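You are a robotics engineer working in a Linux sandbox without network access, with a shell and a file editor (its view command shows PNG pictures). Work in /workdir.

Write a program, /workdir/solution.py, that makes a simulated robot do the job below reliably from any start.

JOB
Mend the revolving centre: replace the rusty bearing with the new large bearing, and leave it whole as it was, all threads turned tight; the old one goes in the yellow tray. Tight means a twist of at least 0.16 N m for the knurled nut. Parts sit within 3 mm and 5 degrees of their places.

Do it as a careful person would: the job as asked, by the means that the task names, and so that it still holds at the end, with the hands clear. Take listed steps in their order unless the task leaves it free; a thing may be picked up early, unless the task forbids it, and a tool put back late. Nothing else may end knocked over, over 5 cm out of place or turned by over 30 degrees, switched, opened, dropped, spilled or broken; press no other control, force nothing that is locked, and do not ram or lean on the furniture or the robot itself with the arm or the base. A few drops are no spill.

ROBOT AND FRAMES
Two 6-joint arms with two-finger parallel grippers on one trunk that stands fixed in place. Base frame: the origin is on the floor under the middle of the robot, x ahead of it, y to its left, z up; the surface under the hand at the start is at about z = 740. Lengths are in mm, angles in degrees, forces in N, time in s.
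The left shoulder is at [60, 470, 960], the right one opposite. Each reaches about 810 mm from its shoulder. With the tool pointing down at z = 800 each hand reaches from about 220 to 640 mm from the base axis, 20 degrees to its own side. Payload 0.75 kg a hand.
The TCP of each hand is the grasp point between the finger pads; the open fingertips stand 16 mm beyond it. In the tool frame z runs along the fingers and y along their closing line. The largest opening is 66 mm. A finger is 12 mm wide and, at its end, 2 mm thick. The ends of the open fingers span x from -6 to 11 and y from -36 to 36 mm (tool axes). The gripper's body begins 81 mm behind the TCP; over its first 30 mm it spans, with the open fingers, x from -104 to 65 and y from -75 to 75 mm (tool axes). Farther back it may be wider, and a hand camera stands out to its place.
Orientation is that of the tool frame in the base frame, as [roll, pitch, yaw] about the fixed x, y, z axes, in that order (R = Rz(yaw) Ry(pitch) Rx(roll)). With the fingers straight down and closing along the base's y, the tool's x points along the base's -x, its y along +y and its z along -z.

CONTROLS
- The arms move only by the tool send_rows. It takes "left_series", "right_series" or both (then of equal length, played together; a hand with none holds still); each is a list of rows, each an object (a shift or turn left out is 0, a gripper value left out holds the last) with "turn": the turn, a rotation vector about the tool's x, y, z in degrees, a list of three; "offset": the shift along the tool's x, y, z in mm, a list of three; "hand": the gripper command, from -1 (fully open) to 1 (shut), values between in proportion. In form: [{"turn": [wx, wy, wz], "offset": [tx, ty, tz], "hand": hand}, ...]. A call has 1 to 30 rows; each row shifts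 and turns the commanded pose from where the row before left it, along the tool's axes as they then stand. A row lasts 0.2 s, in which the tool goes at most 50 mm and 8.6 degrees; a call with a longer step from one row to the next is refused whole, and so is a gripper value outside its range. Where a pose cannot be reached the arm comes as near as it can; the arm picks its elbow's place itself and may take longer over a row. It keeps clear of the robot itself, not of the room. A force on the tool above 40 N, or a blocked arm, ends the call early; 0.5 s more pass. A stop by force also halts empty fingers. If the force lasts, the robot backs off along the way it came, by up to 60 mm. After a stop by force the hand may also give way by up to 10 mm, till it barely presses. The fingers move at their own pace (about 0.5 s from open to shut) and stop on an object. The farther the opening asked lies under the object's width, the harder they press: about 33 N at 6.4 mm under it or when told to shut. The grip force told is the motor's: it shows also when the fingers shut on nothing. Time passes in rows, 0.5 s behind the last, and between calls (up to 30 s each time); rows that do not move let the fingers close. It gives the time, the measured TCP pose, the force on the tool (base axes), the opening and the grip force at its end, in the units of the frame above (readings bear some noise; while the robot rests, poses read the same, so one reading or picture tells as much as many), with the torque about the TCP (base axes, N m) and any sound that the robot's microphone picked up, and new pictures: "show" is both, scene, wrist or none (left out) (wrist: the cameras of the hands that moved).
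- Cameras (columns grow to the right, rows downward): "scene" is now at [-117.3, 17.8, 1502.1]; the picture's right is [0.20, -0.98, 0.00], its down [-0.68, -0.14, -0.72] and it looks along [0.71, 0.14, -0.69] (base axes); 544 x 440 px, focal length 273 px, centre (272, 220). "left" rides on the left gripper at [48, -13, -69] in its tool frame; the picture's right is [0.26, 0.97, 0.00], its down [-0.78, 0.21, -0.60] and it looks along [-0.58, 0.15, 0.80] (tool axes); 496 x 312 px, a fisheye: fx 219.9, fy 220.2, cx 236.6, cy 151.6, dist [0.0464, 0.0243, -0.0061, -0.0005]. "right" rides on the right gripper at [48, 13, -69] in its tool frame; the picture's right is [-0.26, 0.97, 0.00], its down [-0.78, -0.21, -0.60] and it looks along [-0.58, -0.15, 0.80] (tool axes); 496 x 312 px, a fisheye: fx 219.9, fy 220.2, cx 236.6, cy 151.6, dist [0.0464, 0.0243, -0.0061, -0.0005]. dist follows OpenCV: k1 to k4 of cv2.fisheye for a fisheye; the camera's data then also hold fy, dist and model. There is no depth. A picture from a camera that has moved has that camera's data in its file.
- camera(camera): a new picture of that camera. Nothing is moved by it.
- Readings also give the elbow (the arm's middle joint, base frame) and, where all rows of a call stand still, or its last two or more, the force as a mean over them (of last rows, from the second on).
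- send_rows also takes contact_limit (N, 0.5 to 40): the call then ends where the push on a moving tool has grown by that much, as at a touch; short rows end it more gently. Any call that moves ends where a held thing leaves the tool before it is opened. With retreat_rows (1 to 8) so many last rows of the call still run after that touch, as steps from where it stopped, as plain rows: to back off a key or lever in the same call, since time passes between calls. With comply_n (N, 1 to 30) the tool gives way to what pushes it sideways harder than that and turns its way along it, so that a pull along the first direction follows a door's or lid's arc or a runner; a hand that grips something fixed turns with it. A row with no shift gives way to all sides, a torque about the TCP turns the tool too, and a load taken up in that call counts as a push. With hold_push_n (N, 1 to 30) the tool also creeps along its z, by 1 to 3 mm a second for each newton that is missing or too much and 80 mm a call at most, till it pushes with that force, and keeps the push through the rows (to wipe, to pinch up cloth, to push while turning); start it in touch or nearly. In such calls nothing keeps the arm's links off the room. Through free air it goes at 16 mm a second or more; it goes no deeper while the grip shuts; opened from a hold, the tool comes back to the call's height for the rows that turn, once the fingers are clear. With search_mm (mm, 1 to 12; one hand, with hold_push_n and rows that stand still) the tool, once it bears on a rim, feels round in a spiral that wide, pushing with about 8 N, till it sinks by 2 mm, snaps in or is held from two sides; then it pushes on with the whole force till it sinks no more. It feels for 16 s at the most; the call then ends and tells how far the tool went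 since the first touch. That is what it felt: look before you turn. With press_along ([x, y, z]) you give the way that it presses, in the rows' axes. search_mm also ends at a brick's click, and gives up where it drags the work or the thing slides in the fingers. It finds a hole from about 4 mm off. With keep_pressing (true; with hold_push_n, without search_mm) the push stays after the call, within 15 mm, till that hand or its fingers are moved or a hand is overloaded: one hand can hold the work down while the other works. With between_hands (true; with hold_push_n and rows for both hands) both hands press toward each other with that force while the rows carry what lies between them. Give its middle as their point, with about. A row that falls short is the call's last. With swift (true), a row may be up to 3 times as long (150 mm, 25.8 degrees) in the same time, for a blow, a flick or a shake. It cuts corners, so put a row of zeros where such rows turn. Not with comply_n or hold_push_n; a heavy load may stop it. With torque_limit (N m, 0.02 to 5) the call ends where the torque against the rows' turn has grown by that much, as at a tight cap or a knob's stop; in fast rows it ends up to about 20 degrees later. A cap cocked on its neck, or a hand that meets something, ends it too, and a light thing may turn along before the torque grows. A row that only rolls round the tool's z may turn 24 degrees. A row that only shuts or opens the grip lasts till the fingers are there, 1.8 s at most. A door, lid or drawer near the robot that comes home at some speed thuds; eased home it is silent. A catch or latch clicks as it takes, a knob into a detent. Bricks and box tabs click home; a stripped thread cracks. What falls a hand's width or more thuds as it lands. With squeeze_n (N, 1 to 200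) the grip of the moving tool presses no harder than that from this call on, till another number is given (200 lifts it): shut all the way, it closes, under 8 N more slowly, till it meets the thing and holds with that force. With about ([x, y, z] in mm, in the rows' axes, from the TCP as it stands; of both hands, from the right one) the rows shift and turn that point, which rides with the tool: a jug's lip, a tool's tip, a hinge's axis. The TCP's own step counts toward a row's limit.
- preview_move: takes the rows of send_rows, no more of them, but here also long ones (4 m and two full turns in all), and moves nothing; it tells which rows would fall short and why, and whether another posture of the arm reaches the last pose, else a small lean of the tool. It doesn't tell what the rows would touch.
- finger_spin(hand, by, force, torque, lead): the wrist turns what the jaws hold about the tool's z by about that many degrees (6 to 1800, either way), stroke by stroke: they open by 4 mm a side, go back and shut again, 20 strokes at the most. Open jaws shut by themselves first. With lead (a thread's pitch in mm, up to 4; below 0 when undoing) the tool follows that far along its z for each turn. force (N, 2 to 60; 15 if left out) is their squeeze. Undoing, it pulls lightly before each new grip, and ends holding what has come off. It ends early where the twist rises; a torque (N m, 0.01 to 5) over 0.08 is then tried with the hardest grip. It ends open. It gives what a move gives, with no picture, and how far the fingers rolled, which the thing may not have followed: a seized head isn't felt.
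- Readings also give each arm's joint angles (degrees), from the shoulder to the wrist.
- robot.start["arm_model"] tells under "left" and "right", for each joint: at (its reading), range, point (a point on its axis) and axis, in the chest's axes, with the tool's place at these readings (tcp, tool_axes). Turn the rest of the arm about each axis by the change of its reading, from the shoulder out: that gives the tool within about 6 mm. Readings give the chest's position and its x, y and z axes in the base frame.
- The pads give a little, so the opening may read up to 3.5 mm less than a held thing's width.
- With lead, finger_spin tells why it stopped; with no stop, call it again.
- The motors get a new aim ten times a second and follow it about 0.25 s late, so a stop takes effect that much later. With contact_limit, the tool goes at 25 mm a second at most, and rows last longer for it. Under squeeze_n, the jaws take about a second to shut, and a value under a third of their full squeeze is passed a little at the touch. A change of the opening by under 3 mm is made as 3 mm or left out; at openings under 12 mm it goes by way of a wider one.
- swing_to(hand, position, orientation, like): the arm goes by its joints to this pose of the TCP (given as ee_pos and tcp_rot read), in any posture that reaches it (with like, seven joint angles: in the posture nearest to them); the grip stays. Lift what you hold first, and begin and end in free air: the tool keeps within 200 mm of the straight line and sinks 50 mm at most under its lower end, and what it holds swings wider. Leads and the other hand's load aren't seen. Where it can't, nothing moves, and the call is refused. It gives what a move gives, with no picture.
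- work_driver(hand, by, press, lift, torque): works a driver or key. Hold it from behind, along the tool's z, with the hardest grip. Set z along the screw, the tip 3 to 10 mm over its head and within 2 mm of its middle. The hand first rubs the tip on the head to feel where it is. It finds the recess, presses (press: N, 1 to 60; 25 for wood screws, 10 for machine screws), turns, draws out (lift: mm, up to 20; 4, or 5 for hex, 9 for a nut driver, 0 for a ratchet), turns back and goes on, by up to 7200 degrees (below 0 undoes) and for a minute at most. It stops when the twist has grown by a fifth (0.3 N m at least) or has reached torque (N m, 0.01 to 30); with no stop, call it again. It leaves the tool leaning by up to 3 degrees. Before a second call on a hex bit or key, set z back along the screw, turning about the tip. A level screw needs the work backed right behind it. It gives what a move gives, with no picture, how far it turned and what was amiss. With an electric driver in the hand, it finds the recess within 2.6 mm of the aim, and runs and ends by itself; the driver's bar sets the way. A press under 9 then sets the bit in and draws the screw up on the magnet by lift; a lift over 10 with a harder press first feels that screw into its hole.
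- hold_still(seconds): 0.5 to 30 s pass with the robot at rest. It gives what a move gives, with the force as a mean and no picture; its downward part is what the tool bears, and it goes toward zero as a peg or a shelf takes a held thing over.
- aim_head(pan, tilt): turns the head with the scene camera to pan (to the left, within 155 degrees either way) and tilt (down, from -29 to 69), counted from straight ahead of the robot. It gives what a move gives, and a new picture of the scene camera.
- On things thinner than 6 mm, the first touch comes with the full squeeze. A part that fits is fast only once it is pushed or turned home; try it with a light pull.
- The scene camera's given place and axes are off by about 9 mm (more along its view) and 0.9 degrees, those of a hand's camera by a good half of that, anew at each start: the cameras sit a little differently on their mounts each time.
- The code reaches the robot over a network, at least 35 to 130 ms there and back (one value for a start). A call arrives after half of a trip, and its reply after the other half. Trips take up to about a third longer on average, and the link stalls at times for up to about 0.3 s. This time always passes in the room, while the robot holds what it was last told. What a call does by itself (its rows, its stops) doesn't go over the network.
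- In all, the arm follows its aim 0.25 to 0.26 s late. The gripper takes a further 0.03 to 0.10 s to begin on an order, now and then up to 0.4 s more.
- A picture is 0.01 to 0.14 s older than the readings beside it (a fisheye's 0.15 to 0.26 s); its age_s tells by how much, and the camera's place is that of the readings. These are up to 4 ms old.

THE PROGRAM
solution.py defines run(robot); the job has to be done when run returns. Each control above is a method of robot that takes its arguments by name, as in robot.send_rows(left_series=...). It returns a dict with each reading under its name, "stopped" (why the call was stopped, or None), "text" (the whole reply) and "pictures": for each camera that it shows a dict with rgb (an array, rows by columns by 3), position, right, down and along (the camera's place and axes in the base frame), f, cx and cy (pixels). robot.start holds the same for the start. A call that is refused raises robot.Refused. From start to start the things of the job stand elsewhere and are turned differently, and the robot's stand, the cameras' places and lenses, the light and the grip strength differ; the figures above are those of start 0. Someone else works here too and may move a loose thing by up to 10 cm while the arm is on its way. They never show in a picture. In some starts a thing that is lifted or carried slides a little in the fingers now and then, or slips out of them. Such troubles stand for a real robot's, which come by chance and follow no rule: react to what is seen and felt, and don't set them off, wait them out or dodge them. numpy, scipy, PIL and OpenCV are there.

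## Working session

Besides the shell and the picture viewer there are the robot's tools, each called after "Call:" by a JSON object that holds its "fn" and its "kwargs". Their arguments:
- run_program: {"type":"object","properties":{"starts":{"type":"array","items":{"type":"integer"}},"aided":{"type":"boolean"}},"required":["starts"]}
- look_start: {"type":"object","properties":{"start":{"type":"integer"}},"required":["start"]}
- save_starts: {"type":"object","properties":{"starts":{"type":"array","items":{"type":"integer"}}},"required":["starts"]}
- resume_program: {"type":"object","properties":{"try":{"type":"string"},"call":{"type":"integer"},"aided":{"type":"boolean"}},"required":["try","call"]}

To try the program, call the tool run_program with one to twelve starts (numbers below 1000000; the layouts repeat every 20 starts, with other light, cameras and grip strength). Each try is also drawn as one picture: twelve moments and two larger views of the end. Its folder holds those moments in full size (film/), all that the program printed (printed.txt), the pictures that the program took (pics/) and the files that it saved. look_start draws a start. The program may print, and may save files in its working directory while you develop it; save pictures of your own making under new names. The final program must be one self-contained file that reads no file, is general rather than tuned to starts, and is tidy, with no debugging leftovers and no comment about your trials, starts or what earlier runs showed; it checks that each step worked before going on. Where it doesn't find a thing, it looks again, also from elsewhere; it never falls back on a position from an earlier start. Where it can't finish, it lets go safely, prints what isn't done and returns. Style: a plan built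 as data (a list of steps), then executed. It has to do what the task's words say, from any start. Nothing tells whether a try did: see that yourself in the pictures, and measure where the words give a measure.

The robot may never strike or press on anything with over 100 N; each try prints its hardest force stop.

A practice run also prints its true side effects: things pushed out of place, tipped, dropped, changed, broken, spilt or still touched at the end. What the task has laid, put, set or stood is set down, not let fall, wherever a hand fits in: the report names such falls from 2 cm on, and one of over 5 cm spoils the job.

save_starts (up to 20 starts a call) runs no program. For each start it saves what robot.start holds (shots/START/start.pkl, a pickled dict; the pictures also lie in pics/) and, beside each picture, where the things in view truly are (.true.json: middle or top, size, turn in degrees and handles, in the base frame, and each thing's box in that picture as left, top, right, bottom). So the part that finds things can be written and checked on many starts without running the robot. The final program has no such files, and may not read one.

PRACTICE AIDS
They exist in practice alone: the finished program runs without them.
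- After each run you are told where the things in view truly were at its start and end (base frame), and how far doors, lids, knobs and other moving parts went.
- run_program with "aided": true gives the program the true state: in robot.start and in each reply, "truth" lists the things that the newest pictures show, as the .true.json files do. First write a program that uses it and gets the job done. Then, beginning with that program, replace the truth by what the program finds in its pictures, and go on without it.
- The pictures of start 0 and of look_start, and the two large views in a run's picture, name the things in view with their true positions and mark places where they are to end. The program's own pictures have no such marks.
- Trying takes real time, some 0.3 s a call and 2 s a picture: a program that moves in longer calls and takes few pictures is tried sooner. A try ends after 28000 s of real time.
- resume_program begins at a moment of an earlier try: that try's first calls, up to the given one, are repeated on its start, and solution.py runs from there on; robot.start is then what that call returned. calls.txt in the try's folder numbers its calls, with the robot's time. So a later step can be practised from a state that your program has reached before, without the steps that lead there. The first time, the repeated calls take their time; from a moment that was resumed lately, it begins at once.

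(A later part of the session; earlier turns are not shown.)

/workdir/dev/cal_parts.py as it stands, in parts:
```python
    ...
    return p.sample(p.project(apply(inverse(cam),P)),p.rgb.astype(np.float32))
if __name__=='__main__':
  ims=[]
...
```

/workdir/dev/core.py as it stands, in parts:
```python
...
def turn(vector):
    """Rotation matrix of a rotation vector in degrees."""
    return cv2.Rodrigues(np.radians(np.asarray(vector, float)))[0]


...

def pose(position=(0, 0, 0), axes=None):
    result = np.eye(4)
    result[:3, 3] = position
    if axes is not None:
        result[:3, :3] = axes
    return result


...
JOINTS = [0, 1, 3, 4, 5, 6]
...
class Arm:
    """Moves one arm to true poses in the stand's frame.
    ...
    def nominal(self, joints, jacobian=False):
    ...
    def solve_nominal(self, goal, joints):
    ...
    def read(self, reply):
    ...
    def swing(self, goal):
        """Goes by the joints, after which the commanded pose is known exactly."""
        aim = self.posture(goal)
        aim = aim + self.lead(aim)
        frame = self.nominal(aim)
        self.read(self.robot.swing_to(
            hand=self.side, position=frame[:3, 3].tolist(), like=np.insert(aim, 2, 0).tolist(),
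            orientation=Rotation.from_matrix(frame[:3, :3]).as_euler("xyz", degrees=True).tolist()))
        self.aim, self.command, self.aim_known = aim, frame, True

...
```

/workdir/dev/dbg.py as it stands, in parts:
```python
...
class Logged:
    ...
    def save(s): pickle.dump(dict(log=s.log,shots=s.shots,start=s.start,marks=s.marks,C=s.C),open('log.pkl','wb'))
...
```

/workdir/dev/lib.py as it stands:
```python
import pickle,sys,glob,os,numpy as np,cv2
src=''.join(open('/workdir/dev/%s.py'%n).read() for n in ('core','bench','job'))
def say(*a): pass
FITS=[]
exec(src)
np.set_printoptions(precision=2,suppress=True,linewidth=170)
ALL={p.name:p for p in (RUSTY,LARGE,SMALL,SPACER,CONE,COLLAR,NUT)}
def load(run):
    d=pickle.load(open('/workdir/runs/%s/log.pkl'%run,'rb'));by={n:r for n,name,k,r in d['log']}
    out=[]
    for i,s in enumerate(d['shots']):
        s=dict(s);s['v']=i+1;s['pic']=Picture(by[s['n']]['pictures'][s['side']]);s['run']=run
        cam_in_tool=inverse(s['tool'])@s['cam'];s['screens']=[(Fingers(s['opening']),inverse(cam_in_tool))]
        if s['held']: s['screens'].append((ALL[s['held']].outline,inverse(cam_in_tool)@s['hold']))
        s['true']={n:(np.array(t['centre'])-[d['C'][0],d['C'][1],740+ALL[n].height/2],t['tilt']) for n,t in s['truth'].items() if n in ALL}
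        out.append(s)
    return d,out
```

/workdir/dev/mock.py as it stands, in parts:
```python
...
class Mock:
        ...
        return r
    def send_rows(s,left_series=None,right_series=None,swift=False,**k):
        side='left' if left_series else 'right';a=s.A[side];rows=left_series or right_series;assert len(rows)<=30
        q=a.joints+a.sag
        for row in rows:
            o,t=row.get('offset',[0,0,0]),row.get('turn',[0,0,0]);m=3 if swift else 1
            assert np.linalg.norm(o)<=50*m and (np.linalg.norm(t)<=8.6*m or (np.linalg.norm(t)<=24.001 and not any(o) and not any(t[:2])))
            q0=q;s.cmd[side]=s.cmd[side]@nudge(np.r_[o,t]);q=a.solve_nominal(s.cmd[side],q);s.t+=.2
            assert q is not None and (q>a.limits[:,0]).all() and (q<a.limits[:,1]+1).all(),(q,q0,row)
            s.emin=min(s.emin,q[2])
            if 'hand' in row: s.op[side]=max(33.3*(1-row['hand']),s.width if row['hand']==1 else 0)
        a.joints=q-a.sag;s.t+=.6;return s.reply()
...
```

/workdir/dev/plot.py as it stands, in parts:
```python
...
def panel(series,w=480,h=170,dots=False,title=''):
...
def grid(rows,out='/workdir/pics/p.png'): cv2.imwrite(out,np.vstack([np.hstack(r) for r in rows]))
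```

```bash
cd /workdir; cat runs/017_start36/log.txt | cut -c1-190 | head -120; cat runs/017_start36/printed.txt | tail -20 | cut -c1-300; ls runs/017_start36
```

```text
STEP 0 find the centre, the new bearing and the tray call 0 t0 cpu0 
   v1 call 8 t10
   v2 call 12 t15
   v3 call 16 t22
  calibrated left [ 7.4 -6.5 -0.5 -0.1  0.   0.2 -0.   0.1  0.  -2.5  0.3 -0.9 -1.1  4.2  4.2 -0.   0.1 -0.4  0.1  0.   0.1 -0.  -0.  -0. ]
STEP 1 unscrew the knurled nut call 16 t22 cpu1 [ 0.  -1.1 -0.8 -0.1  0.3  0. ]
   v4 call 20 t28
    on spindle knurled nut 0.91 0.18 [ -0.5  -0.  123. ] [  0.   0. 124.] t0
    settle [-0.7 -0.3 -1.1] 2
   v5 call 27 t39
    held 0.83 [ 1.5  0.3 -0.7 -0.2 -1.2 -0. ] truth [  0.   0. 124.] t0 est [ -1.3  -0.6 122.9] hold [-2.4  0.3  1.9]
    turn -240 [ -0.6   1.3 123.7] 27.0 [ 5. -3.  4.] M -0.08 j6 120.0 False
    settle [ 0.9 -0.1  1.8] 4
   v6 call 38 t61
    held 0.83 [ 1.1  0.3  0.9 -0.1 -0.4 -0. ] truth [  0.   0. 125.] t0 est [ -1.1  -0.3 124.6] hold [ 0.4  0.3 -1.7]
    turn -240 [ -0.7   0.4 125.5] 27.0 [2. 1. 0.] M -0.07 j6 120.7 False
    settle [-3.8  0.4 -7.9] 4
   v7 call 49 t82
    held 0.81 [ 0.5  0.1  0.4 -0.1  1.7  0. ] truth [  0.   0. 126.] t0 est [ -0.4  -0.2 125.9] hold [-4.6  0.1  6. ]
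    turn -240 [ -0.6  -0.1 126.7] 26.2 [-1.  0.  0.] M -0.07 j6 120.3 False
    settle [-0.9  0.6 -3.2] 4
   v8 call 60 t104
    held 0.77 [ 0.7  0.2 -0.3 -0.1  0.1  0. ] truth [  0.   0. 127.] t0 est [ -0.7  -0.2 126.5] hold [-1.7  0.2  2.9]
    turn -240 [ -0.5   0.4 127.5] 27.0 [ 4. -2.  6.] M -0.05 j6 120.1 False
    settle [ 0.2 -1.3  3.7] 4
   v9 call 71 t125
    held 0.67 [ 1.   0.1  0.4  0.  -0.2 -0. ] truth [  0.   0. 128.] t0 est [ -0.9  -0.2 127.9] hold [-0.3  0.1 -3.7]
    turn -240 [ -0.8   0.4 128.7] 27.0 [-2.  3.  0.] M -0.04 j6 120.1 False
    settle [-0.8  0.8 -0.2] 4
   v10 call 82 t146
    held 0.76 [ 0.5  0.1  0.3 -0.1 -0.2 -0. ] truth [  0.   0. 129.] t0 est [ -0.5  -0.2 129. ] hold [-1.4  0.1 -0.4]
    turn -240 [ -0.6   0.4 129.9] 27.0 [0. 1. 1.] M -0.13 j6 120.3 False
   v11 call 89 t155
    held 0.77 [ 0.7  0.1  0.2 -0.   0.7  0. ] truth [  0.   0. 130.] t0 est [ -0.7   0.1 130.1] hold [-1.9  0.1  1.2]
    turn -240 [ -0.5   0.1 131. ] 26.6 [ 3. -1.  2.] M -0.07 j6 120.3 False
    settle [-1.5  0.1 -0.8] 4
   v12 call 100 t176
    held 0.78 [ 0.6  0.2 -0.2 -0.1  0.8  0. ] truth [  0.   0. 131.] t0 est [ -0.7   0.1 130.8] hold [-2.2  0.2  0.6]
    turn -240 [ -0.5   0.2 131.9] 26.2 [ 6. -5.  4.] M -0.1 j6 120.6 False
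    pull 0.22996586308306632 [ -2.   2. -13.]
   v13 call 108 t187
    held 0.77 [ 0.5  0.2 -0.1 -0.1  0.3  0. ] truth [  0.   0. 132.] t0 est [ -0.6  -0.  132.1] hold [-0.7  0.2  0.9]
    turn -240 [ -0.9   0.  133.1] 26.2 [-3.  2.  0.] M -0.05 j6 120.4 False
    pull 0.10705204410297142 [ 2.  1. -4.]
    settle [ 3.  -1.3  9. ] 4
   v14 call 120 t211
    held 0.73 [ 0.6  0.2  0.3 -0.1  0.3  0. ] truth [  0.   0. 133.] t0 est [ -0.8   0.1 133.4] hold [ 1.9  0.2 -9.3]
    turn -240 [ -4.   -2.  139.1] 26.2 [-5.  4. -2.] M -0.02 j6 120.1 False
    pull 0.32032310395777586 [ 6. -4. -1.]
    SOUND ['heard: thud, thud']
    settle [ 0.1  1.2 -6.4] 4
    MISS knurled nut 0.0 [  0.   0. 133.] t0
TROUBLE remove the fingers missed the knurled nut
   v15 call 136 t238
    on spindle knurled nut 0.23 0.90 [  0.2  -0.3 127.4] [  212. -1116.  -733.] t90
    settle [1.5 0.6 5.8] 4
    settle [1.  0.7 1.9] 4
    MISS knurled nut 0.0 [  212. -1116.  -733.] t90
TROUBLE remove the fingers missed the knurled nut
   v16 call 153 t272
    on spindle knurled nut 0.23 0.90 [  0.1  -0.4 127.5] [  212. -1116.  -733.] t90
    settle [-0.2 -1.6  3.3] 4
    settle [-0.5 -0.3  1.4] 3
    MISS knurled nut 0.0 [  212. -1116.  -733.] t90
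TROUBLE remove the fingers missed the knurled nut
   v17 call 169 t303
    on spindle knurled nut 0.25 0.90 [  0.1  -0.3 127.1] [  212. -1116.  -733.] t90
    settle [-0.  -1.1  5.4] 4
    settle [-1.8  0.8 -6.3] 4
    MISS knurled nut 0.0 [  212. -1116.  -733.] t90
TROUBLE remove the fingers missed the knurled nut
END t342
remove: the fingers missed the knurled nut
remove: the fingers missed the knurled nut
remove: the fingers missed the knurled nut
remove: the fingers missed the knurled nut
not done: unscrew the knurled nut; take off the flanged collar; take off the cone head; take off the small bearing; take off the brass spacer; put the rusty bearing in the tray; fit the new large bearing; put back the brass spacer; put back the small bearing; put back the cone head; put back the fla
calls.txt
film
film.png
log.pkl
log.txt
pics
printed.txt
solution.py
v001.jpg
v002.jpg
v003.jpg
v004.jpg
v005.jpg
v006.jpg
v007.jpg
v008.jpg
v009.jpg
v010.jpg
v011.jpg
v012.jpg
v013.jpg
v014.jpg
v015.jpg
v016.jpg
v017.jpg
```

View /workdir/runs/017_start36/film.png

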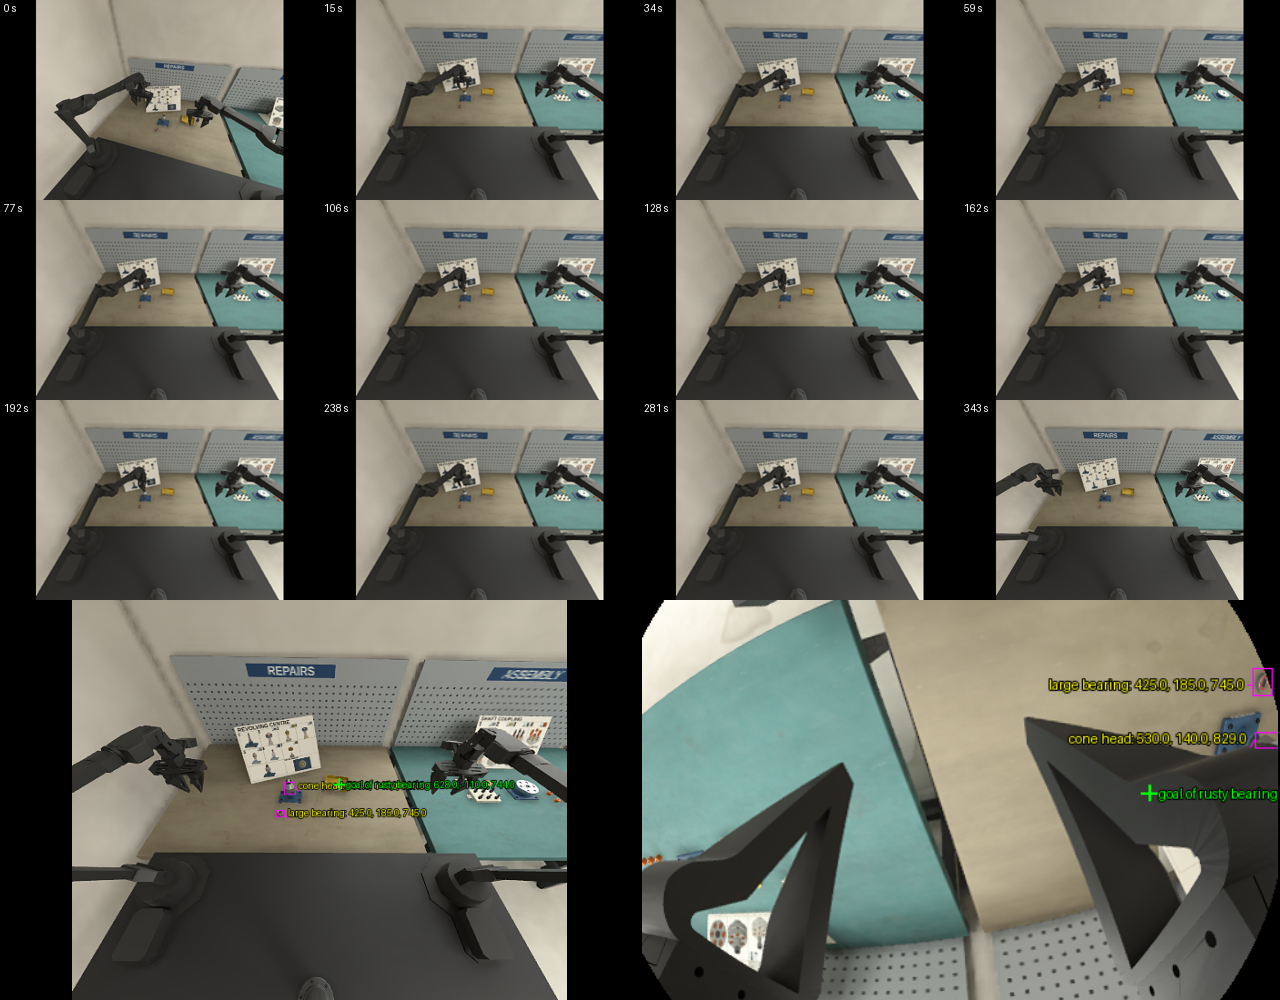

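```bash
cd /workdir; cat > dev/st.py <<'E'
import sys,glob,re,numpy as np
np.set_printoptions(precision=1,suppress=True,linewidth=170)
for d in sorted(glob.glob('/workdir/runs/%s_*'%sys.argv[1])):
    L=open(d+'/log.txt').read().split('\n')
    S=np.array([[float(x) for x in re.sub(r'[\[\]]',' ',l).split()[1:5]] for l in L if l.startswith('    settle')])
    xy=np.hypot(S[:,0],S[:,1])
    print(d[-11:],'n',len(S),'xy',np.percentile(xy,[50,90,100]),'z',np.percentile(abs(S[:,2]),[50,90,100]),'tries',np.bincount(S[:,3].astype(int))[1:],'trouble',sum('TROUBLE' in l for l in L),'sound',sum('SOUND' in l for l in L),[l for l in L if l.startswith('END')])
E
python3 dev/st.py 017; grep -h "hardest\|force" runs/017_*/printed.txt | head -5
```

```text
017_start30 n 40 xy [0.6 1.2 2.7] z [0.6 1.4 2.8] tries [15  9  7  9] trouble 1 sound 0 ['END t1179']
017_start31 n 46 xy [1.  2.2 3.1] z [1.1 6.2 8.4] tries [ 4  9  4 29] trouble 0 sound 0 ['END t1422']
017_start33 n 38 xy [0.6 0.9 1.2] z [0.7 1.2 1.7] tries [16  9  7  6] trouble 0 sound 0 ['END t1098']
017_start34 n 40 xy [1.  1.8 2.2] z [1.  2.6 5.9] tries [ 6  6  3 25] trouble 0 sound 0 ['END t1282']
017_start36 n 15 xy [1.2 2.7 3.8] z [3.3 7.3 9. ] tries [ 0  1  1 13] trouble 4 sound 1 ['END t342']
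017_start37 n 41 xy [0.8 2.1 3.5] z [0.8 3.  7.2] tries [ 9  2 13 17] trouble 1 sound 0 ['END t1328']
017_start38 n 40 xy [0.7 1.1 1.6] z [0.6 1.3 2.3] tries [14 12  7  7] trouble 2 sound 1 ['END t1138']
017_start39 n 37 xy [0.7 1.1 2.6] z [0.8 1.8 2.8] tries [12  7  8 10] trouble 0 sound 0 ['END t1123']
017_start40 n 43 xy [0.6 1.3 4.1] z [0.8 2.3 4.2] tries [12 10 10 11] trouble 0 sound 0 ['END t1247']
017_start42 n 41 xy [0.9 2.1 2.8] z [0.9 2.  4.2] tries [ 4  4 12 21] trouble 2 sound 1 ['END t1338']
017_start45 n 43 xy [0.7 1.  2.1] z [0.5 1.5 3.5] tries [11 13  7 12] trouble 0 sound 0 ['END t1194']
017_start47 n 44 xy [0.8 3.4 7.8] z [1.1 3.5 5.5] tries [ 8  4  8 24] trouble 2 sound 0 ['END t1357']
```

```bash
cd /workdir; cat dev/exp5.py; cat runs/017_start36/calls.txt | sed -n 36,62p | cut -c1-200
```

```text
def run(robot):
    robot=Logged(robot)
    C=np.array(robot.truth['knurled nut']['centre'])
    stand=pose([C[0],C[1],740])
    A=Arm(robot,'left',stand);B=Arm(robot,'right',stand)
    B.swing(pose([250-C[0],-350-C[1],300],hand_axes(30)))
    hd=np.degrees(np.arctan2(C[1]-470,C[0]-60))
    G=pose([-40,90,130],hand_axes(hd))
    A.swing(shifted(G,[0,0,80]));A.move(G)
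    aim0=A.solve(G)+A.lead(A.joints,np.zeros(6));q0=A.solve(G)
    up=(A.solve(shifted(G,[0,0,15]))-q0)
    band=np.array([.35,.75,.6,.25,-.45,0]);rng=np.random.default_rng(1);out={}
    def dither(p,n,a): return [aim0+a*band*(1-k/n)*np.cos(2*np.pi*k/p) for k in range(n+1)]
    S={'p2':dither(2,14,3),'p2b':dither(2,14,5),'p4':dither(4,16,2.2),'p4l':dither(4,28,1.8),'p3':dither(3,18,2.6),'p6':dither(6,24,1.6),
       'b1':[aim0+up]*3+[aim0],'b4':[aim0+up]*3+[aim0+up*(1-k/4) for k in range(1,5)]}
    for name,aims in S.items():
        out[name]=[]
        for i in range(6):
            A.send([aim0+rng.choice([-1,1],6)*np.abs(band)*2.2]*2)
            A.send(aims);a=aim0-A.joints
            out[name].append(np.r_[a,A.where[:3,3]-G[:3,3]])
        A.rows([{}]*8);out[name].append(np.r_[aim0-A.joints,A.where[:3,3]-G[:3,3]])
    pickle.dump(out,open('out.pkl','wb'))
36 59.9 s send_rows
37 60.6 s send_rows
38 60.7 s camera
39 63.5 s send_rows
40 64.2 s send_rows
41 65.2 s send_rows
42 67.8 s send_rows
43 71.0 s send_rows
44 74.2 s send_rows
45 77.3 s send_rows
46 80.5 s send_rows
47 81.5 s send_rows
48 82.2 s send_rows
49 82.3 s camera
50 84.9 s send_rows
51 85.7 s send_rows
52 86.6 s send_rows
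53 89.3 s send_rows
54 92.4 s send_rows
55 95.6 s send_rows
56 98.8 s send_rows
57 101.9 s send_rows
58 102.9 s send_rows
59 103.6 s send_rows
60 103.7 s camera
61 106.3 s send_rows
62 107.1 s send_rows
```

```bash
cd /workdir; cat > dev/an6.py <<'E'
exec(open('/workdir/dev/lib.py').read())
class R: pass
def arm_of(d,side):
    r=R();r.start=d['start'];return Arm(r,side,pose())
def replay(run,side):
    """yields (n,name,kw,aim joints of last row,measured joints, pose)"""
    d=pickle.load(open('/workdir/runs/%s/log.pkl'%run,'rb'));A=arm_of(d,side);cmd=A.nominal(A.joints);aim=A.joints.copy()
    for n,name,k,r in d['log']:
        if name=='swing_to' and k['hand']==side:
            cmd=pose(k['position'],Rotation.from_euler('xyz',k['orientation'],degrees=True).as_matrix());aim=np.array(k['like'])[JOINTS]
        elif name=='send_rows' and side+'_series' in k:
            for row in k[side+'_series']:
                cmd=cmd@pose(row.get('offset',[0,0,0]),turn(row.get('turn',[0,0,0])));a=A.solve_nominal(cmd,aim);aim=aim if a is None else a
        else: continue
        A.read(r)
        if r['stopped']: aim=A.joints.copy();cmd=A.nominal(aim)
        yield n,name,k,aim.copy(),A.joints.copy(),A,r
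if __name__=='__main__':
  run,side,a,b=sys.argv[1:5]
  for n,name,k,aim,q,A,r in replay(run,side):
    if int(a)<=n<=int(b):
        print(n,len(k.get(side+'_series',[])),'aim',aim[:5],'e',(aim-q),'dp',(A.nominal(aim)[:3,3]-A.nominal(q)[:3,3]).round(1),'F',A.force)
E
python3 dev/an6.py 017_start36 left 18 75; python3 dev/an6.py 017_start40 left 18 50
```

```text
18 20 aim [34.28 50.87 33.51  2.43 93.65] e [ 0.21 -0.88 -1.06  0.22  0.04  0.03] dp [ 1.4 -4.4 14.4] F [-2.9  4.1 -1. ]
19 1 aim [34.28 50.87 33.51  2.43 93.65] e [ 0.2  -0.9  -0.99  0.21  0.03  0.03] dp [ 1.3 -4.2 14.3] F [-3.91  2.6  -0.82]
21 8 aim [34.38 50.56 40.63  2.44 86.77] e [ 0.27 -1.43  0.44  0.04 -1.03  0.14] dp [ 1.4 -4.4 12.1] F [-5.6  3.7 -0.4]
22 13 aim [34.38 50.6  40.93  2.44 86.42] e [ 0.05 -1.59 -0.88  0.03  0.11 -0.07] dp [ 3.7 -3.3 20.7] F [ 2.4 -1.9 -0.4]
23 13 aim [34.41 50.22 40.88  2.5  86.29] e [ 0.06 -1.87  0.2   0.11 -0.69 -0.01] dp [ 2.6 -3.  17.8] F [-1.3  0.4 -1.3]
24 1 aim [34.41 50.22 40.88  2.5  86.29] e [ 0.07 -1.9   0.27  0.11 -0.71  0.04] dp [ 2.5 -3.  17.7] F [-1.3  1.8 -1.4]
25 1 aim [34.41 50.22 40.88  2.5  86.29] e [ 0.08 -1.9   0.28  0.18 -0.8   0.04] dp [ 2.5 -3.4 17.7] F [0.46 0.17 0.15]
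26 1 aim [34.41 50.22 40.88  2.5  86.29] e [ 0.08 -1.9   0.28  0.18 -0.8   0.04] dp [ 2.5 -3.4 17.7] F [ 1.67 -0.83  0.5 ]
28 10 aim [34.39 50.23 40.86  2.58 86.3 ] e [ 0.09 -1.63 -0.07  0.07 -0.56  0.91] dp [ 2.8 -3.2 16.8] F [ 5.2 -3.3  4.2]
29 1 aim [34.34 50.22 40.4   2.65 86.68] e [ 0.04 -1.58 -0.61  0.07 -0.23 -0.35] dp [ 3.6 -3.3 19.1] F [-6.1  3.1 -7.1]
30 1 aim [34.34 50.22 40.4   2.65 86.68] e [ 0.05 -1.66 -0.62  0.06  0.24 -0.04] dp [ 2.3 -2.5 20. ] F [ 1.98 -1.27 -1.64]
31 10 aim [34.36 50.21 40.42  2.57 86.67] e [ 0.06 -1.57  0.13  0.06 -0.33 -0.18] dp [ 1.6 -2.  15.2] F [0.5 0.4 0.6]
32 13 aim [34.43 50.   41.2   2.55 85.97] e [-0.1  -1.94  0.18  0.05 -0.23 -0.08] dp [ 2.5 -0.7 18.6] F [ 5.2 -4.   0.6]
33 13 aim [34.32 49.79 41.68  2.55 85.94] e [ 0.1  -1.5  -0.02  0.14 -0.47 -0.02] dp [ 2.  -3.2 15.2] F [-4.5  3.9 -0.7]
34 13 aim [34.4  49.97 41.68  2.59 85.82] e [-0.   -1.73 -0.22  0.08 -0.08 -0.01] dp [ 2.5 -2.  18.5] F [ 4.9 -4.5  0.2]
35 13 aim [34.39 49.94 41.59  2.58 85.95] e [-0.02 -1.52 -0.81  0.08  0.24 -0.09] dp [ 3.3 -2.3 19.6] F [ 0.7 -0.1 -0.5]
36 1 aim [34.39 49.94 41.59  2.58 85.95] e [-0.07 -1.53 -0.61  0.01 -0.07 -0.18] dp [ 4.  -1.9 18.6] F [-2.37  1.34 -1.06]
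37 1 aim [34.39 49.94 41.59  2.58 85.95] e [-0.07 -1.53 -0.61  0.01 -0.07 -0.18] dp [ 4.  -1.9 18.6] F [-4.07  2.73 -1.47]
39 10 aim [34.37 49.95 41.58  2.66 85.96] e [ 0.19 -1.53 -0.44  0.27 -0.17  0.17] dp [ 1.7 -4.7 17.8] F [1.9 1.  0. ]
40 1 aim [34.15 49.88 41.54  2.56 86.15] e [-0.03 -1.61 -0.48  0.16  0.02 -0.19] dp [ 2.8 -2.3 18.7] F [ 4.4 -1.7  0.7]
41 1 aim [34.15 49.88 41.54  2.56 86.15] e [-0.03 -1.59 -0.65  0.15  0.25 -0.18] dp [ 2.7 -2.1 19.4] F [ 1.92 -1.04 -0.34]
42 10 aim [34.17 49.87 41.55  2.48 86.14] e [-0.   -1.6  -0.56  0.08 -0.1  -0.76] dp [ 3.4 -2.7 19. ] F [ 0.7  0.6 -0.4]
43 13 aim [34.37 50.   40.99  2.58 86.47] e [ 0.17 -1.47 -0.7   0.09  0.26 -0.03] dp [ 1.6 -3.6 18.4] F [ 1.3 -0.6 -0.5]
44 13 aim [34.5  50.1  40.83  2.58 86.64] e [ 0.08 -1.49 -0.28 -0.01  0.12  0.  ] dp [ 1.5 -1.9 16.4] F [ 3.5 -2.5  1.1]
45 13 aim [34.47 50.11 41.    2.53 86.61] e [-0.12 -1.51 -0.53  0.03  0.09 -0.27] dp [ 3.5 -1.  18. ] F [ 5.5 -2.6  0.4]
46 13 aim [34.37 50.11 40.96  2.53 86.58] e [ 0.14 -1.79  1.57  0.12 -1.02 -0.22] dp [-1.1 -1.4  9.8] F [ 1.2 -0.3  1.6]
47 1 aim [34.37 50.11 40.96  2.53 86.58] e [ 0.28 -1.62  0.93  0.23 -0.85 -0.21] dp [-0.9 -3.7 11.4] F [-0.06 -0.05  3.86]
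48 1 aim [34.37 50.11 40.96  2.53 86.58] e [ 0.28 -1.61  0.93  0.23 -0.85 -0.21] dp [-0.9 -3.7 11.3] F [-3.1   2.74  3.15]
50 10 aim [34.35 50.11 40.95  2.61 86.59] e [-0.19 -1.48  0.84 -0.09 -0.83  0.47] dp [ 2.5  0.9 10.4] F [-1.   0.2  0.1]
51 1 aim [34.57 49.95 39.95  2.86 87.2 ] e [ 0.04 -1.64 -0.16  0.16 -0.22 -0.4 ] dp [ 1.9 -2.5 17.4] F [ 2.4 -1.1  0.1]
52 1 aim [34.57 49.95 39.95  2.86 87.2 ] e [ 0.05 -1.64 -0.15  0.14 -0.31 -0.22] dp [ 2.2 -2.7 17.3] F [ 2.19 -1.74 -0.35]
53 10 aim [34.59 49.94 39.97  2.78 87.19] e [ 0.06 -1.64  0.26  0.09 -0.53 -0.65] dp [ 1.6 -2.2 15.1] F [-2.7  2.5 -0.4]
54 13 aim [34.44 49.94 41.11  2.57 86.45] e [ 0.13 -1.49  1.28  0.08 -0.97 -0.15] dp [-0.6 -1.5  8.2] F [ 1.2 -1.3  0.1]
55 13 aim [34.49 50.05 41.6   2.57 85.96] e [ 0.21 -1.63  0.02  0.07 -0.44 -0.03] dp [ 1.5 -3.8 16.3] F [ 4.9 -3.7  0.6]
56 13 aim [34.53 50.   41.44  2.57 86.1 ] e [-0.   -1.6  -0.3   0.06  0.07 -0.05] dp [ 2.2 -1.7 17.6] F [ 5.  -3.1  0.1]
57 13 aim [34.45 50.   41.2   2.56 86.42] e [ 0.08 -1.57  0.52  0.07 -0.58 -0.05] dp [ 1.  -1.9 13.1] F [ 4.5 -2.3 -0.1]
58 1 aim [34.45 50.   41.2   2.56 86.42] e [ 0.14 -1.47  0.22  0.17 -0.56 -0.03] dp [ 1.2 -3.2 13.7] F [ 3.63 -2.17  3.62]
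59 1 aim [34.45 50.   41.2   2.56 86.42] e [ 0.14 -1.47  0.22  0.17 -0.56 -0.03] dp [ 1.2 -3.2 13.7] F [ 3.31 -1.55  3.33]
61 10 aim [34.43 50.   41.19  2.64 86.43] e [ 0.12 -1.25 -0.    0.14 -0.39  0.73] dp [ 1.3 -2.9 12.6] F [ 4.4 -2.4  6. ]
62 1 aim [34.37 49.68 41.41  2.66 86.41] e [ 0.07 -1.54  0.19  0.15 -0.42 -0.58] dp [ 1.4 -2.4 14.5] F [ 2.5 -2.4  3.9]
63 1 aim [34.37 49.68 41.41  2.66 86.41] e [ 0.06 -1.55  0.19  0.15 -0.29 -0.48] dp [ 1.  -2.1 14.6] F [ 3.42 -1.97  1.17]
64 10 aim [34.39 49.67 41.42  2.58 86.4 ] e [ 0.07 -1.55  0.3   0.17 -0.31 -0.96] dp [ 0.6 -2.1 14. ] F [ 3.  -2.4  0. ]
65 13 aim [34.45 49.99 41.37  2.57 86.39] e [-0.06 -1.73  0.05  0.05 -0.22 -0.14] dp [ 2.4 -1.1 17.2] F [ 5.4 -3.8  0. ]
66 13 aim [34.35 49.89 41.24  2.55 86.53] e [ 0.02 -1.77 -0.44  0.15  0.24 -0.17] dp [ 1.9 -2.2 20.1] F [ 4.7 -4.1  1. ]
67 13 aim [34.37 49.84 40.97  2.6  86.79] e [ 0.15 -1.36  0.16  0.09 -0.52 -0.01] dp [ 1.2 -3.  12.9] F [-5.5  4.4 -0.9]
68 13 aim [34.45 50.03 41.13  2.59 86.54] e [ 0.17 -1.67 -0.47  0.1   0.04  0.05] dp [ 1.8 -3.7 19.3] F [ 3.3 -1.9  0.1]
69 1 aim [34.45 50.03 41.13  2.59 86.54] e [ 0.04 -1.65 -0.45  0.09  0.05  0.05] dp [ 2.4 -2.5 18.9] F [-0.57  0.48 -1.65]
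70 1 aim [34.45 50.03 41.13  2.59 86.54] e [ 0.04 -1.68 -0.38  0.09  0.03  0.05] dp [ 2.3 -2.4 18.9] F [-2.71  1.84 -1.58]
72 10 aim [34.43 50.04 41.12  2.68 86.55] e [ 0.19 -1.69 -0.21  0.25 -0.15  0.72] dp [ 1.1 -4.1 18.1] F [-2.5  2.7  0.3]
73 1 aim [34.34 50.13 41.07  2.61 86.6 ] e [ 0.1  -1.6  -0.25  0.18 -0.1  -0.34] dp [ 1.7 -3.1 17.4] F [-1.2  1.7 -0.9]
74 1 aim [34.34 50.13 41.07  2.61 86.6 ] e [ 0.09 -1.59 -0.26  0.19 -0.22 -0.32] dp [ 2.1 -3.3 17.3] F [-1.79  1.27 -1.12]
75 10 aim [34.36 50.12 41.09  2.52 86.59] e [ 0.11 -1.6  -0.13  0.1  -0.31 -0.97] dp [ 2.  -3.2 16.8] F [-0.1 -0.2 -0.8]
18 20 aim [34.34 54.02 27.61  1.11 98.17] e [ 0.12 -1.32  0.01  0.1  -0.51 -0.22] dp [ 1.2 -2.8 13.2] F [-3.1  2.  -0.6]
19 1 aim [34.34 54.02 27.61  1.11 98.17] e [ 0.12 -1.35  0.04  0.1  -0.52 -0.22] dp [ 1.2 -2.7 13.3] F [-2.55  1.94 -0.41]
21 8 aim [34.42 52.89 36.4   1.09 90.41] e [ 0.21 -1.43 -1.6   0.08  0.92 -0.04] dp [ 2.2 -4.4 22.7] F [ 7.4 -4.9  0.1]
22 13 aim [34.42 52.91 36.75  1.09 90.04] e [ 0.02 -1.28 -0.85 -0.    0.53 -0.04] dp [ 2.2 -1.8 17.3] F [ 5.1 -3.5  0.8]
23 13 aim [34.44 52.74 36.71  1.13 90.21] e [ 0.05 -1.33 -0.98  0.02  0.19 -0.07] dp [ 3.4 -3.  18.4] F [ 1.4 -0.8  0.1]
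24 13 aim [34.45 52.69 36.64  1.15 90.07] e [-0.02 -1.08 -1.25 -0.05  0.47 -0.08] dp [ 3.6 -2.1 17.3] F [ 0.4 -1.3 -0.8]
25 1 aim [34.45 52.69 36.64  1.15 90.07] e [-0.01 -1.07 -1.25 -0.04  0.46 -0.03] dp [ 3.5 -2.1 17.2] F [ 0.3 -0.9  0.2]
26 1 aim [34.45 52.69 36.64  1.15 90.07] e [-0.02 -1.16 -1.06 -0.04  0.24 -0.04] dp [ 3.7 -2.2 17.2] F [-2.86  1.62 -0.21]
27 1 aim [34.45 52.69 36.64  1.15 90.07] e [-0.02 -1.17 -1.03 -0.04  0.18 -0.04] dp [ 3.8 -2.3 17.1] F [-4.67  2.8   0.01]
29 10 aim [34.43 52.72 36.58  1.22 90.1 ] e [ 0.23 -1.26 -0.71  0.32 -0.11  0.75] dp [ 1.7 -5.3 16.4] F [-0.8  1.2  2.7]
30 1 aim [34.17 52.84 36.16  0.96 90.62] e [-0.03 -1.13 -1.14  0.06  0.4  -0.29] dp [ 3.3 -2.2 17.3] F [-0.8 -0.5 -0.2]
31 1 aim [34.17 52.84 36.16  0.96 90.62] e [-0.03 -1.13 -1.13  0.06  0.32 -0.3 ] dp [ 3.5 -2.3 17.2] F [ 0.08 -0.25 -0.65]
32 10 aim [34.2  52.8  36.22  0.88 90.6 ] e [ 0.02 -1.16 -0.86 -0.01 -0.01 -0.45] dp [ 3.6 -2.6 16.1] F [-1.1  0.5  0.3]
33 13 aim [34.43 52.78 36.43  1.13 90.2 ] e [ 0.07 -1.28 -0.76  0.04  0.39 -0.01] dp [ 1.9 -2.3 16.8] F [ 4.1 -3.7  0.6]
34 13 aim [34.47 52.7  36.65  1.17 90.2 ] e [ 0.04 -1.23 -0.97 -0.03  0.2  -0.07] dp [ 3.4 -2.6 17.4] F [ 3.3 -1.6 -0.5]
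35 1 aim [34.47 52.7  36.65  1.17 90.2 ] e [-0.01 -1.26 -0.91 -0.02  0.22 -0.08] dp [ 3.4 -2.1 17.4] F [ 1.02 -0.84  0.06]
36 1 aim [34.47 52.7  36.65  1.17 90.2 ] e [-0.01 -1.26 -0.91 -0.02  0.22 -0.08] dp [ 3.4 -2.1 17.4] F [-0.28 -0.31  0.18]
38 10 aim [34.44 52.73 36.6   1.25 90.22] e [ 0.27 -1.25 -0.79  0.26  0.12  0.79] dp [ 1.2 -5.2 16.7] F [ 1.9 -0.5  1.8]
39 1 aim [34.18 52.77 36.42  1.06 90.43] e [ 0.01 -1.24 -0.87  0.07  0.24 -0.38] dp [ 2.9 -2.4 17. ] F [-3.5  1.1 -0.4]
40 1 aim [34.18 52.77 36.42  1.06 90.43] e [ 0.   -1.23 -0.89  0.07  0.11 -0.18] dp [ 3.3 -2.6 16.9] F [-1.53  0.89 -1.35]
41 10 aim [34.21 52.74 36.48  0.98 90.4 ] e [ 0.02 -1.18 -0.91 -0.02  0.32 -0.65] dp [ 2.8 -2.1 16.6] F [ 4.1 -2.3  1.8]
42 13 aim [34.47 52.7  36.36  1.15 90.35] e [ 0.08 -1.25 -1.23  0.05  0.64 -0.1 ] dp [ 2.4 -2.8 19. ] F [ 5.3 -3.7  0.3]
43 13 aim [34.49 52.69 36.14  1.19 90.59] e [ 0.06 -1.11 -0.96 -0.02  0.19 -0.13] dp [ 3.  -2.7 16.2] F [ 1.5 -1.1 -1.4]
44 13 aim [34.49 52.76 36.22  1.16 90.42] e [-0.01 -1.12 -1.08 -0.03  0.41 -0.06] dp [ 3.1 -1.9 16.9] F [ 4.8 -3.4  0.4]
45 1 aim [34.49 52.76 36.22  1.16 90.42] e [ 0.03 -1.16 -0.98  0.08  0.23 -0.06] dp [ 3.  -2.8 16.8] F [ 1.6  -0.92  0.18]
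46 1 aim [34.49 52.76 36.22  1.16 90.42] e [ 0.03 -1.13 -1.05  0.08  0.24 -0.06] dp [ 3.1 -2.8 16.8] F [-0.07  0.2   0.  ]
48 10 aim [34.46 52.79 36.17  1.24 90.44] e [ 0.24 -0.97 -1.22  0.24  0.33  0.92] dp [ 1.7 -5.1 16.1] F [ 1.9 -0.7  2.2]
49 1 aim [34.22 52.64 36.27  1.06 90.53] e [-0.   -1.15 -1.03  0.06  0.32 -0.31] dp [ 3.  -2.3 16.9] F [-0.1  0.  -0.4]
50 1 aim [34.22 52.64 36.27  1.06 90.53] e [ 0.   -1.14 -1.03  0.05  0.22 -0.11] dp [ 3.3 -2.5 16.8] F [-0.34 -0.02 -0.89]
```

```bash
cd /workdir; cat > dev/an7.py <<'E'
exec(open('/workdir/dev/an6.py').read().split("if __name__")[0])
run,side,a,b=sys.argv[1:5]
for n,name,k,aim,q,A,r in replay(run,side):
    if int(a)<=n<=int(b):
        fr,J=A.nominal(q,True);w=np.r_[A.force,A.moment]
        tau=np.degrees(J[:3]).T@w[:3]/1000+J[3:].T@w[3:]
        print(n,'%2d'%len(k.get(side+'_series',[])),'e',(aim-q),'tau',tau, 'dt %.2f'%(r['clock']-last))
    last=r['clock']
E
python3 dev/an7.py 017_start36 left 18 70; python3 - <<'E'
import pickle
d=pickle.load(open('/workdir/runs/017_start36/log.pkl','rb'))
print(d['log'][45][3].keys())
E
```

```text
18 20 e [ 0.21 -0.88 -1.06  0.22  0.04  0.03] tau [-1.01  0.73  1.11 -0.34  0.9   0.03] dt 4.60
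19  1 e [ 0.2  -0.9  -0.99  0.21  0.03  0.03] tau [0.03 0.59 1.02 0.   0.86 0.03] dt 0.80
21  8 e [ 0.27 -1.43  0.44  0.04 -1.03  0.14] tau [ 0.14  0.71  1.53  0.02  1.33 -0.04] dt 2.40
22 13 e [ 0.05 -1.59 -0.88  0.03  0.11 -0.07] tau [ 0.14  0.01 -0.52  0.06 -0.58 -0.04] dt 3.10
23 13 e [ 0.06 -1.87  0.2   0.11 -0.69 -0.01] tau [ 0.26  0.92  0.75  0.06  0.34 -0.02] dt 3.20
24  1 e [ 0.07 -1.9   0.27  0.11 -0.71  0.04] tau [-0.42  1.01  0.91 -0.12  0.46  0.01] dt 0.70
25  1 e [ 0.08 -1.9   0.28  0.18 -0.8   0.04] tau [-0.26 -0.09 -0.08 -0.07 -0.04  0.03] dt 1.00
26  1 e [ 0.08 -1.9   0.28  0.18 -0.8   0.04] tau [-0.15 -0.35 -0.47 -0.03 -0.29 -0.01] dt 0.70
28 10 e [ 0.09 -1.63 -0.07  0.07 -0.56  0.91] tau [-0.09 -2.57 -2.27  0.07 -0.92 -0.07] dt 2.70
29  1 e [ 0.04 -1.58 -0.61  0.07 -0.23 -0.35] tau [0.45 4.33 3.34 0.09 1.11 0.1 ] dt 0.80
30  1 e [ 0.05 -1.66 -0.62  0.06  0.24 -0.04] tau [-0.1   0.81  0.04 -0.06 -0.42  0.04] dt 0.90
31 10 e [ 0.06 -1.57  0.13  0.06 -0.33 -0.18] tau [-0.39 -0.38 -0.24 -0.12 -0.06  0.04] dt 2.80
32 13 e [-0.1  -1.94  0.18  0.05 -0.23 -0.08] tau [ 0.12 -0.82 -1.57  0.1  -1.29  0.02] dt 3.10
33 13 e [ 0.1  -1.5  -0.02  0.14 -0.47 -0.02] tau [-0.33  0.79  1.43 -0.15  1.13 -0.02] dt 3.20
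34 13 e [-0.   -1.73 -0.22  0.08 -0.08 -0.01] tau [ 0.48 -0.57 -1.43  0.17 -1.25  0.  ] dt 3.20
35 13 e [-0.02 -1.52 -0.81  0.08  0.24 -0.09] tau [-0.19  0.2  -0.02 -0.1  -0.16  0.01] dt 3.10
36  1 e [-0.07 -1.53 -0.61  0.01 -0.07 -0.18] tau [ 0.19  0.74  0.83  0.1   0.46 -0.03] dt 1.00
37  1 e [-0.07 -1.53 -0.61  0.01 -0.07 -0.18] tau [ 0.07  1.11  1.4   0.06  0.86 -0.01] dt 0.70
39 10 e [ 0.19 -1.53 -0.44  0.27 -0.17  0.17] tau [-1.02 -0.14 -0.28 -0.53 -0.26 -0.07] dt 2.90
40  1 e [-0.03 -1.61 -0.48  0.16  0.02 -0.19] tau [-0.62 -0.78 -1.24 -0.33 -0.94 -0.03] dt 0.70
41  1 e [-0.03 -1.59 -0.65  0.15  0.25 -0.18] tau [-0.19  0.02 -0.37 -0.08 -0.44  0.05] dt 1.00
42 10 e [-0.   -1.6  -0.56  0.08 -0.1  -0.76] tau [-0.54  0.2   0.06 -0.15 -0.06  0.03] dt 2.60
43 13 e [ 0.17 -1.47 -0.7   0.09  0.26 -0.03] tau [-0.15  0.22 -0.11 -0.02 -0.24  0.  ] dt 3.20
44 13 e [ 0.08 -1.49 -0.28 -0.01  0.12  0.  ] tau [ 0.03 -0.92 -1.22  0.07 -0.83 -0.02] dt 3.20
45 13 e [-0.12 -1.51 -0.53  0.03  0.09 -0.27] tau [-0.61 -0.63 -1.36 -0.19 -1.14 -0.01] dt 3.10
46 13 e [ 0.14 -1.79  1.57  0.12 -1.02 -0.22] tau [-0.24 -0.94 -0.66 -0.05 -0.18 -0.02] dt 3.20
47  1 e [ 0.28 -1.62  0.93  0.23 -0.85 -0.21] tau [ 0.03 -2.14 -1.09 -0.05  0.07  0.01] dt 1.00
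48  1 e [ 0.28 -1.61  0.93  0.23 -0.85 -0.21] tau [-0.27 -1.44 -0.01 -0.14  0.9   0.  ] dt 0.70
50 10 e [-0.19 -1.48  0.84 -0.09 -0.83  0.47] tau [ 0.31  0.15  0.31  0.18  0.33 -0.06] dt 2.70
51  1 e [ 0.04 -1.64 -0.16  0.16 -0.22 -0.4 ] tau [-0.36 -0.23 -0.56 -0.08 -0.51  0.07] dt 0.80
52  1 e [ 0.05 -1.64 -0.15  0.14 -0.31 -0.22] tau [ 0.03 -0.01 -0.49  0.06 -0.58  0.05] dt 0.90
53 10 e [ 0.06 -1.64  0.26  0.09 -0.53 -0.65] tau [-0.33  0.45  0.85 -0.1   0.71  0.06] dt 2.70
54 13 e [ 0.13 -1.49  1.28  0.08 -0.97 -0.15] tau [ 0.23 -0.12 -0.34  0.06 -0.3  -0.02] dt 3.10
55 13 e [ 0.21 -1.63  0.02  0.07 -0.44 -0.03] tau [ 0.12 -0.85 -1.55  0.1  -1.26 -0.  ] dt 3.20
56 13 e [-0.   -1.6  -0.3   0.06  0.07 -0.05] tau [-0.19 -0.43 -1.23  0.01 -1.1  -0.02] dt 3.20
57 13 e [ 0.08 -1.57  0.52  0.07 -0.58 -0.05] tau [-0.37 -0.22 -0.95 -0.09 -0.92 -0.04] dt 3.10
58  1 e [ 0.14 -1.47  0.22  0.17 -0.56 -0.03] tau [-0.16 -2.26 -1.86 -0.01 -0.73 -0.01] dt 1.00
59  1 e [ 0.14 -1.47  0.22  0.17 -0.56 -0.03] tau [-0.3  -2.06 -1.66 -0.08 -0.61 -0.07] dt 0.70
61 10 e [ 0.12 -1.25 -0.    0.14 -0.39  0.73] tau [-0.28 -3.44 -2.52 -0.01 -0.66 -0.03] dt 2.70
62  1 e [ 0.07 -1.54  0.19  0.15 -0.42 -0.58] tau [ 0.28 -2.27 -1.7   0.17 -0.49  0.03] dt 0.80
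63  1 e [ 0.06 -1.55  0.19  0.15 -0.29 -0.48] tau [-0.25 -0.92 -1.16 -0.05 -0.76  0.04] dt 0.90
64 10 e [ 0.07 -1.55  0.3   0.17 -0.31 -0.96] tau [ 0.07 -0.21 -0.75  0.08 -0.71  0.06] dt 2.60
65 13 e [-0.06 -1.73  0.05  0.05 -0.22 -0.14] tau [-0.04 -0.45 -1.37  0.04 -1.26  0.02] dt 3.30
66 13 e [ 0.02 -1.77 -0.44  0.15  0.24 -0.17] tau [ 0.35 -0.98 -1.58  0.18 -1.17  0.02] dt 3.10
67 13 e [ 0.15 -1.36  0.16  0.09 -0.52 -0.01] tau [-0.23  1.02  1.77 -0.07  1.43 -0.02] dt 3.20
68 13 e [ 0.17 -1.67 -0.47  0.1   0.04  0.05] tau [-0.19 -0.4  -0.9  -0.02 -0.81 -0.01] dt 3.10
69  1 e [ 0.04 -1.65 -0.45  0.09  0.05  0.05] tau [-0.01  0.81  0.46  0.09 -0.04 -0.04] dt 1.00
70  1 e [ 0.04 -1.68 -0.38  0.09  0.03  0.05] tau [ 0.05  0.94  0.96  0.11  0.44 -0.02] dt 0.70
dict_keys(['stopped', 'clock', 'left_ee_pos', 'left_tcp_rot', 'left_ft_force', 'left_moment', 'left_opening', 'left_grip_force', 'left_joint angles', 'left_elbow', 'right_ee_pos', 'right_tcp_rot', 'right_ft_force', 'right_moment', 'right_opening', 'right_grip_force', 'right_joint angles', 'right_elbow', "left joints allow a turn about the tool's z of", 'chest position', 'chest axes', 'head pan, tilt', 'truth', 'pictures'])
```

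```bash
cd /workdir; cat dev/plot.py; cat > dev/an8.py <<'E'
exec(open('/workdir/dev/an6.py').read().split("if __name__")[0])
out=[]
for run in sorted(os.path.basename(p) for p in glob.glob('/workdir/runs/017_*')):
    rows=[]
    for n,name,k,aim,q,A,r in replay(run,'left'):
        s=k.get('left_series',[])
        if r['stopped']: rows.append(None)
        if name=='send_rows' and r['left_grip_force']<3 and len(s)>=8: rows.append(np.r_[n,len(s),aim,aim-q])
    good=[]
    for x in rows:
        if x is None: break
        good.append(x)
    g=np.array(good);np.save('/tmp/%s.npy'%run,g)
    m=g[:,1]==13
    print(run,len(g),'dither n',m.sum(),'j3 %.0f'%np.median(g[m,4]),'e mean',g[m,8:13].mean(0),'sd',g[m,8:13].std(0),'corr35 %.2f'%np.corrcoef(g[m,10],g[m,12])[0,1])
E
python3 dev/an8.py
```

```text
import numpy as np,cv2
COL=[(200,0,0),(0,0,220),(0,140,0),(0,140,200),(160,0,160),(0,0,0)]
def panel(series,w=480,h=170,dots=False,title=''):
    im=np.full((h,w,3),255,np.uint8)
    S=[(np.arange(len(s)),np.array(s,float)) if not isinstance(s,tuple) else (np.array(s[0],float),np.array(s[1],float)) for s in series]
    x0=min(np.nanmin(s[0]) for s in S);x1=max(np.nanmax(s[0]) for s in S);y0=min(np.nanmin(s[1]) for s in S);y1=max(np.nanmax(s[1]) for s in S)
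    X=lambda x:(45+(x-x0)/(x1-x0+1e-9)*(w-55));Y=lambda y:(h-15-(y-y0)/(y1-y0+1e-9)*(h-28))
    for y in np.linspace(y0,y1,5):
        cv2.line(im,(45,int(Y(y))),(w,int(Y(y))),(225,225,225));cv2.putText(im,'%.2f'%y,(0,int(Y(y))+3),0,.35,(0,0,0))
    for x in np.linspace(x0,x1,5): cv2.putText(im,'%.1f'%x,(int(X(x))-20,h-2),0,.35,(0,0,0))
    cv2.putText(im,title,(60,10),0,.4,(0,0,0))
    for k,(x,y) in enumerate(S):
        ok=np.isfinite(x)&np.isfinite(y);P=np.c_[X(x[ok]),Y(y[ok])].astype(np.int32)
        if not dots: cv2.polylines(im,[P],False,COL[k%6])
        for p in P: cv2.circle(im,tuple(map(int,p)),1 if not dots else 2,COL[k%6],-1)
    return im
def grid(rows,out='/workdir/pics/p.png'): cv2.imwrite(out,np.vstack([np.hstack(r) for r in rows]))
017_start30 98 dither n 55 j3 78 e mean [-0.03 -0.82 -0.78  0.11 -0.12] sd [0.1  0.24 0.16 0.12 0.23] corr35 -0.22
017_start31 155 dither n 109 j3 47 e mean [-0.05 -1.58  0.34  0.22 -0.5 ] sd [0.15 0.45 0.81 0.16 0.58] corr35 -0.93
017_start33 96 dither n 50 j3 75 e mean [-0.1  -1.18 -0.7  -0.09  0.21] sd [0.13 0.16 0.28 0.16 0.23] corr35 -0.71
017_start34 130 dither n 83 j3 40 e mean [-0.26 -1.25 -0.38  0.19  0.09] sd [0.18 0.32 0.39 0.12 0.34] corr35 -0.54
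017_start36 73 dither n 57 j3 41 e mean [ 0.02 -1.82  0.24  0.15 -0.33] sd [0.1  0.35 0.59 0.08 0.37] corr35 -0.89
017_start37 125 dither n 76 j3 47 e mean [-0.49 -1.63  0.25  0.26 -0.59] sd [0.32 0.76 1.12 0.21 0.65] corr35 -0.93
017_start38 47 dither n 23 j3 85 e mean [ 0.06 -1.18 -0.37  0.02 -0.  ] sd [0.04 0.1  0.13 0.09 0.14] corr35 -0.22
017_start39 102 dither n 57 j3 63 e mean [-0.06 -1.22 -0.2   0.04 -0.22] sd [0.12 0.25 0.3  0.11 0.23] corr35 -0.76
017_start40 119 dither n 70 j3 37 e mean [ 0.15 -1.01 -1.05 -0.01  0.31] sd [0.19 0.25 0.51 0.1  0.3 ] corr35 -0.77
017_start42 46 dither n 33 j3 42 e mean [ 0.04 -1.49 -0.33  0.14 -0.02] sd [0.09 0.32 0.59 0.06 0.37] corr35 -0.82
017_start45 120 dither n 72 j3 42 e mean [-0.09 -1.25 -0.4   0.04 -0.09] sd [0.09 0.3  0.24 0.11 0.26] corr35 -0.55
017_start47 137 dither n 88 j3 42 e mean [ 0.03 -1.02 -1.2   0.01  0.47] sd [0.08 0.36 0.67 0.14 0.48] corr35 -0.91
```

```bash
cd /workdir; cat > dev/an9.py <<'E'
exec(open('/workdir/dev/plot.py').read())
rows=[]
for s in (31,36,37,47,40):
    g=np.load('/tmp/017_start%d.npy'%s);m=g[:,1]==13
    rows.append([panel([(g[m,0],g[m,9]),(g[m,0],g[m,10]),(g[m,0],g[m,12])],w=800,h=200,title='%d e2 blue e3 red e5 green'%s),panel([(g[:,4],g[:,12])],w=400,h=200,dots=True,title='e5 vs j3')])
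grid(rows)
E
python3 dev/an9.py
```

```text
(no output)
```

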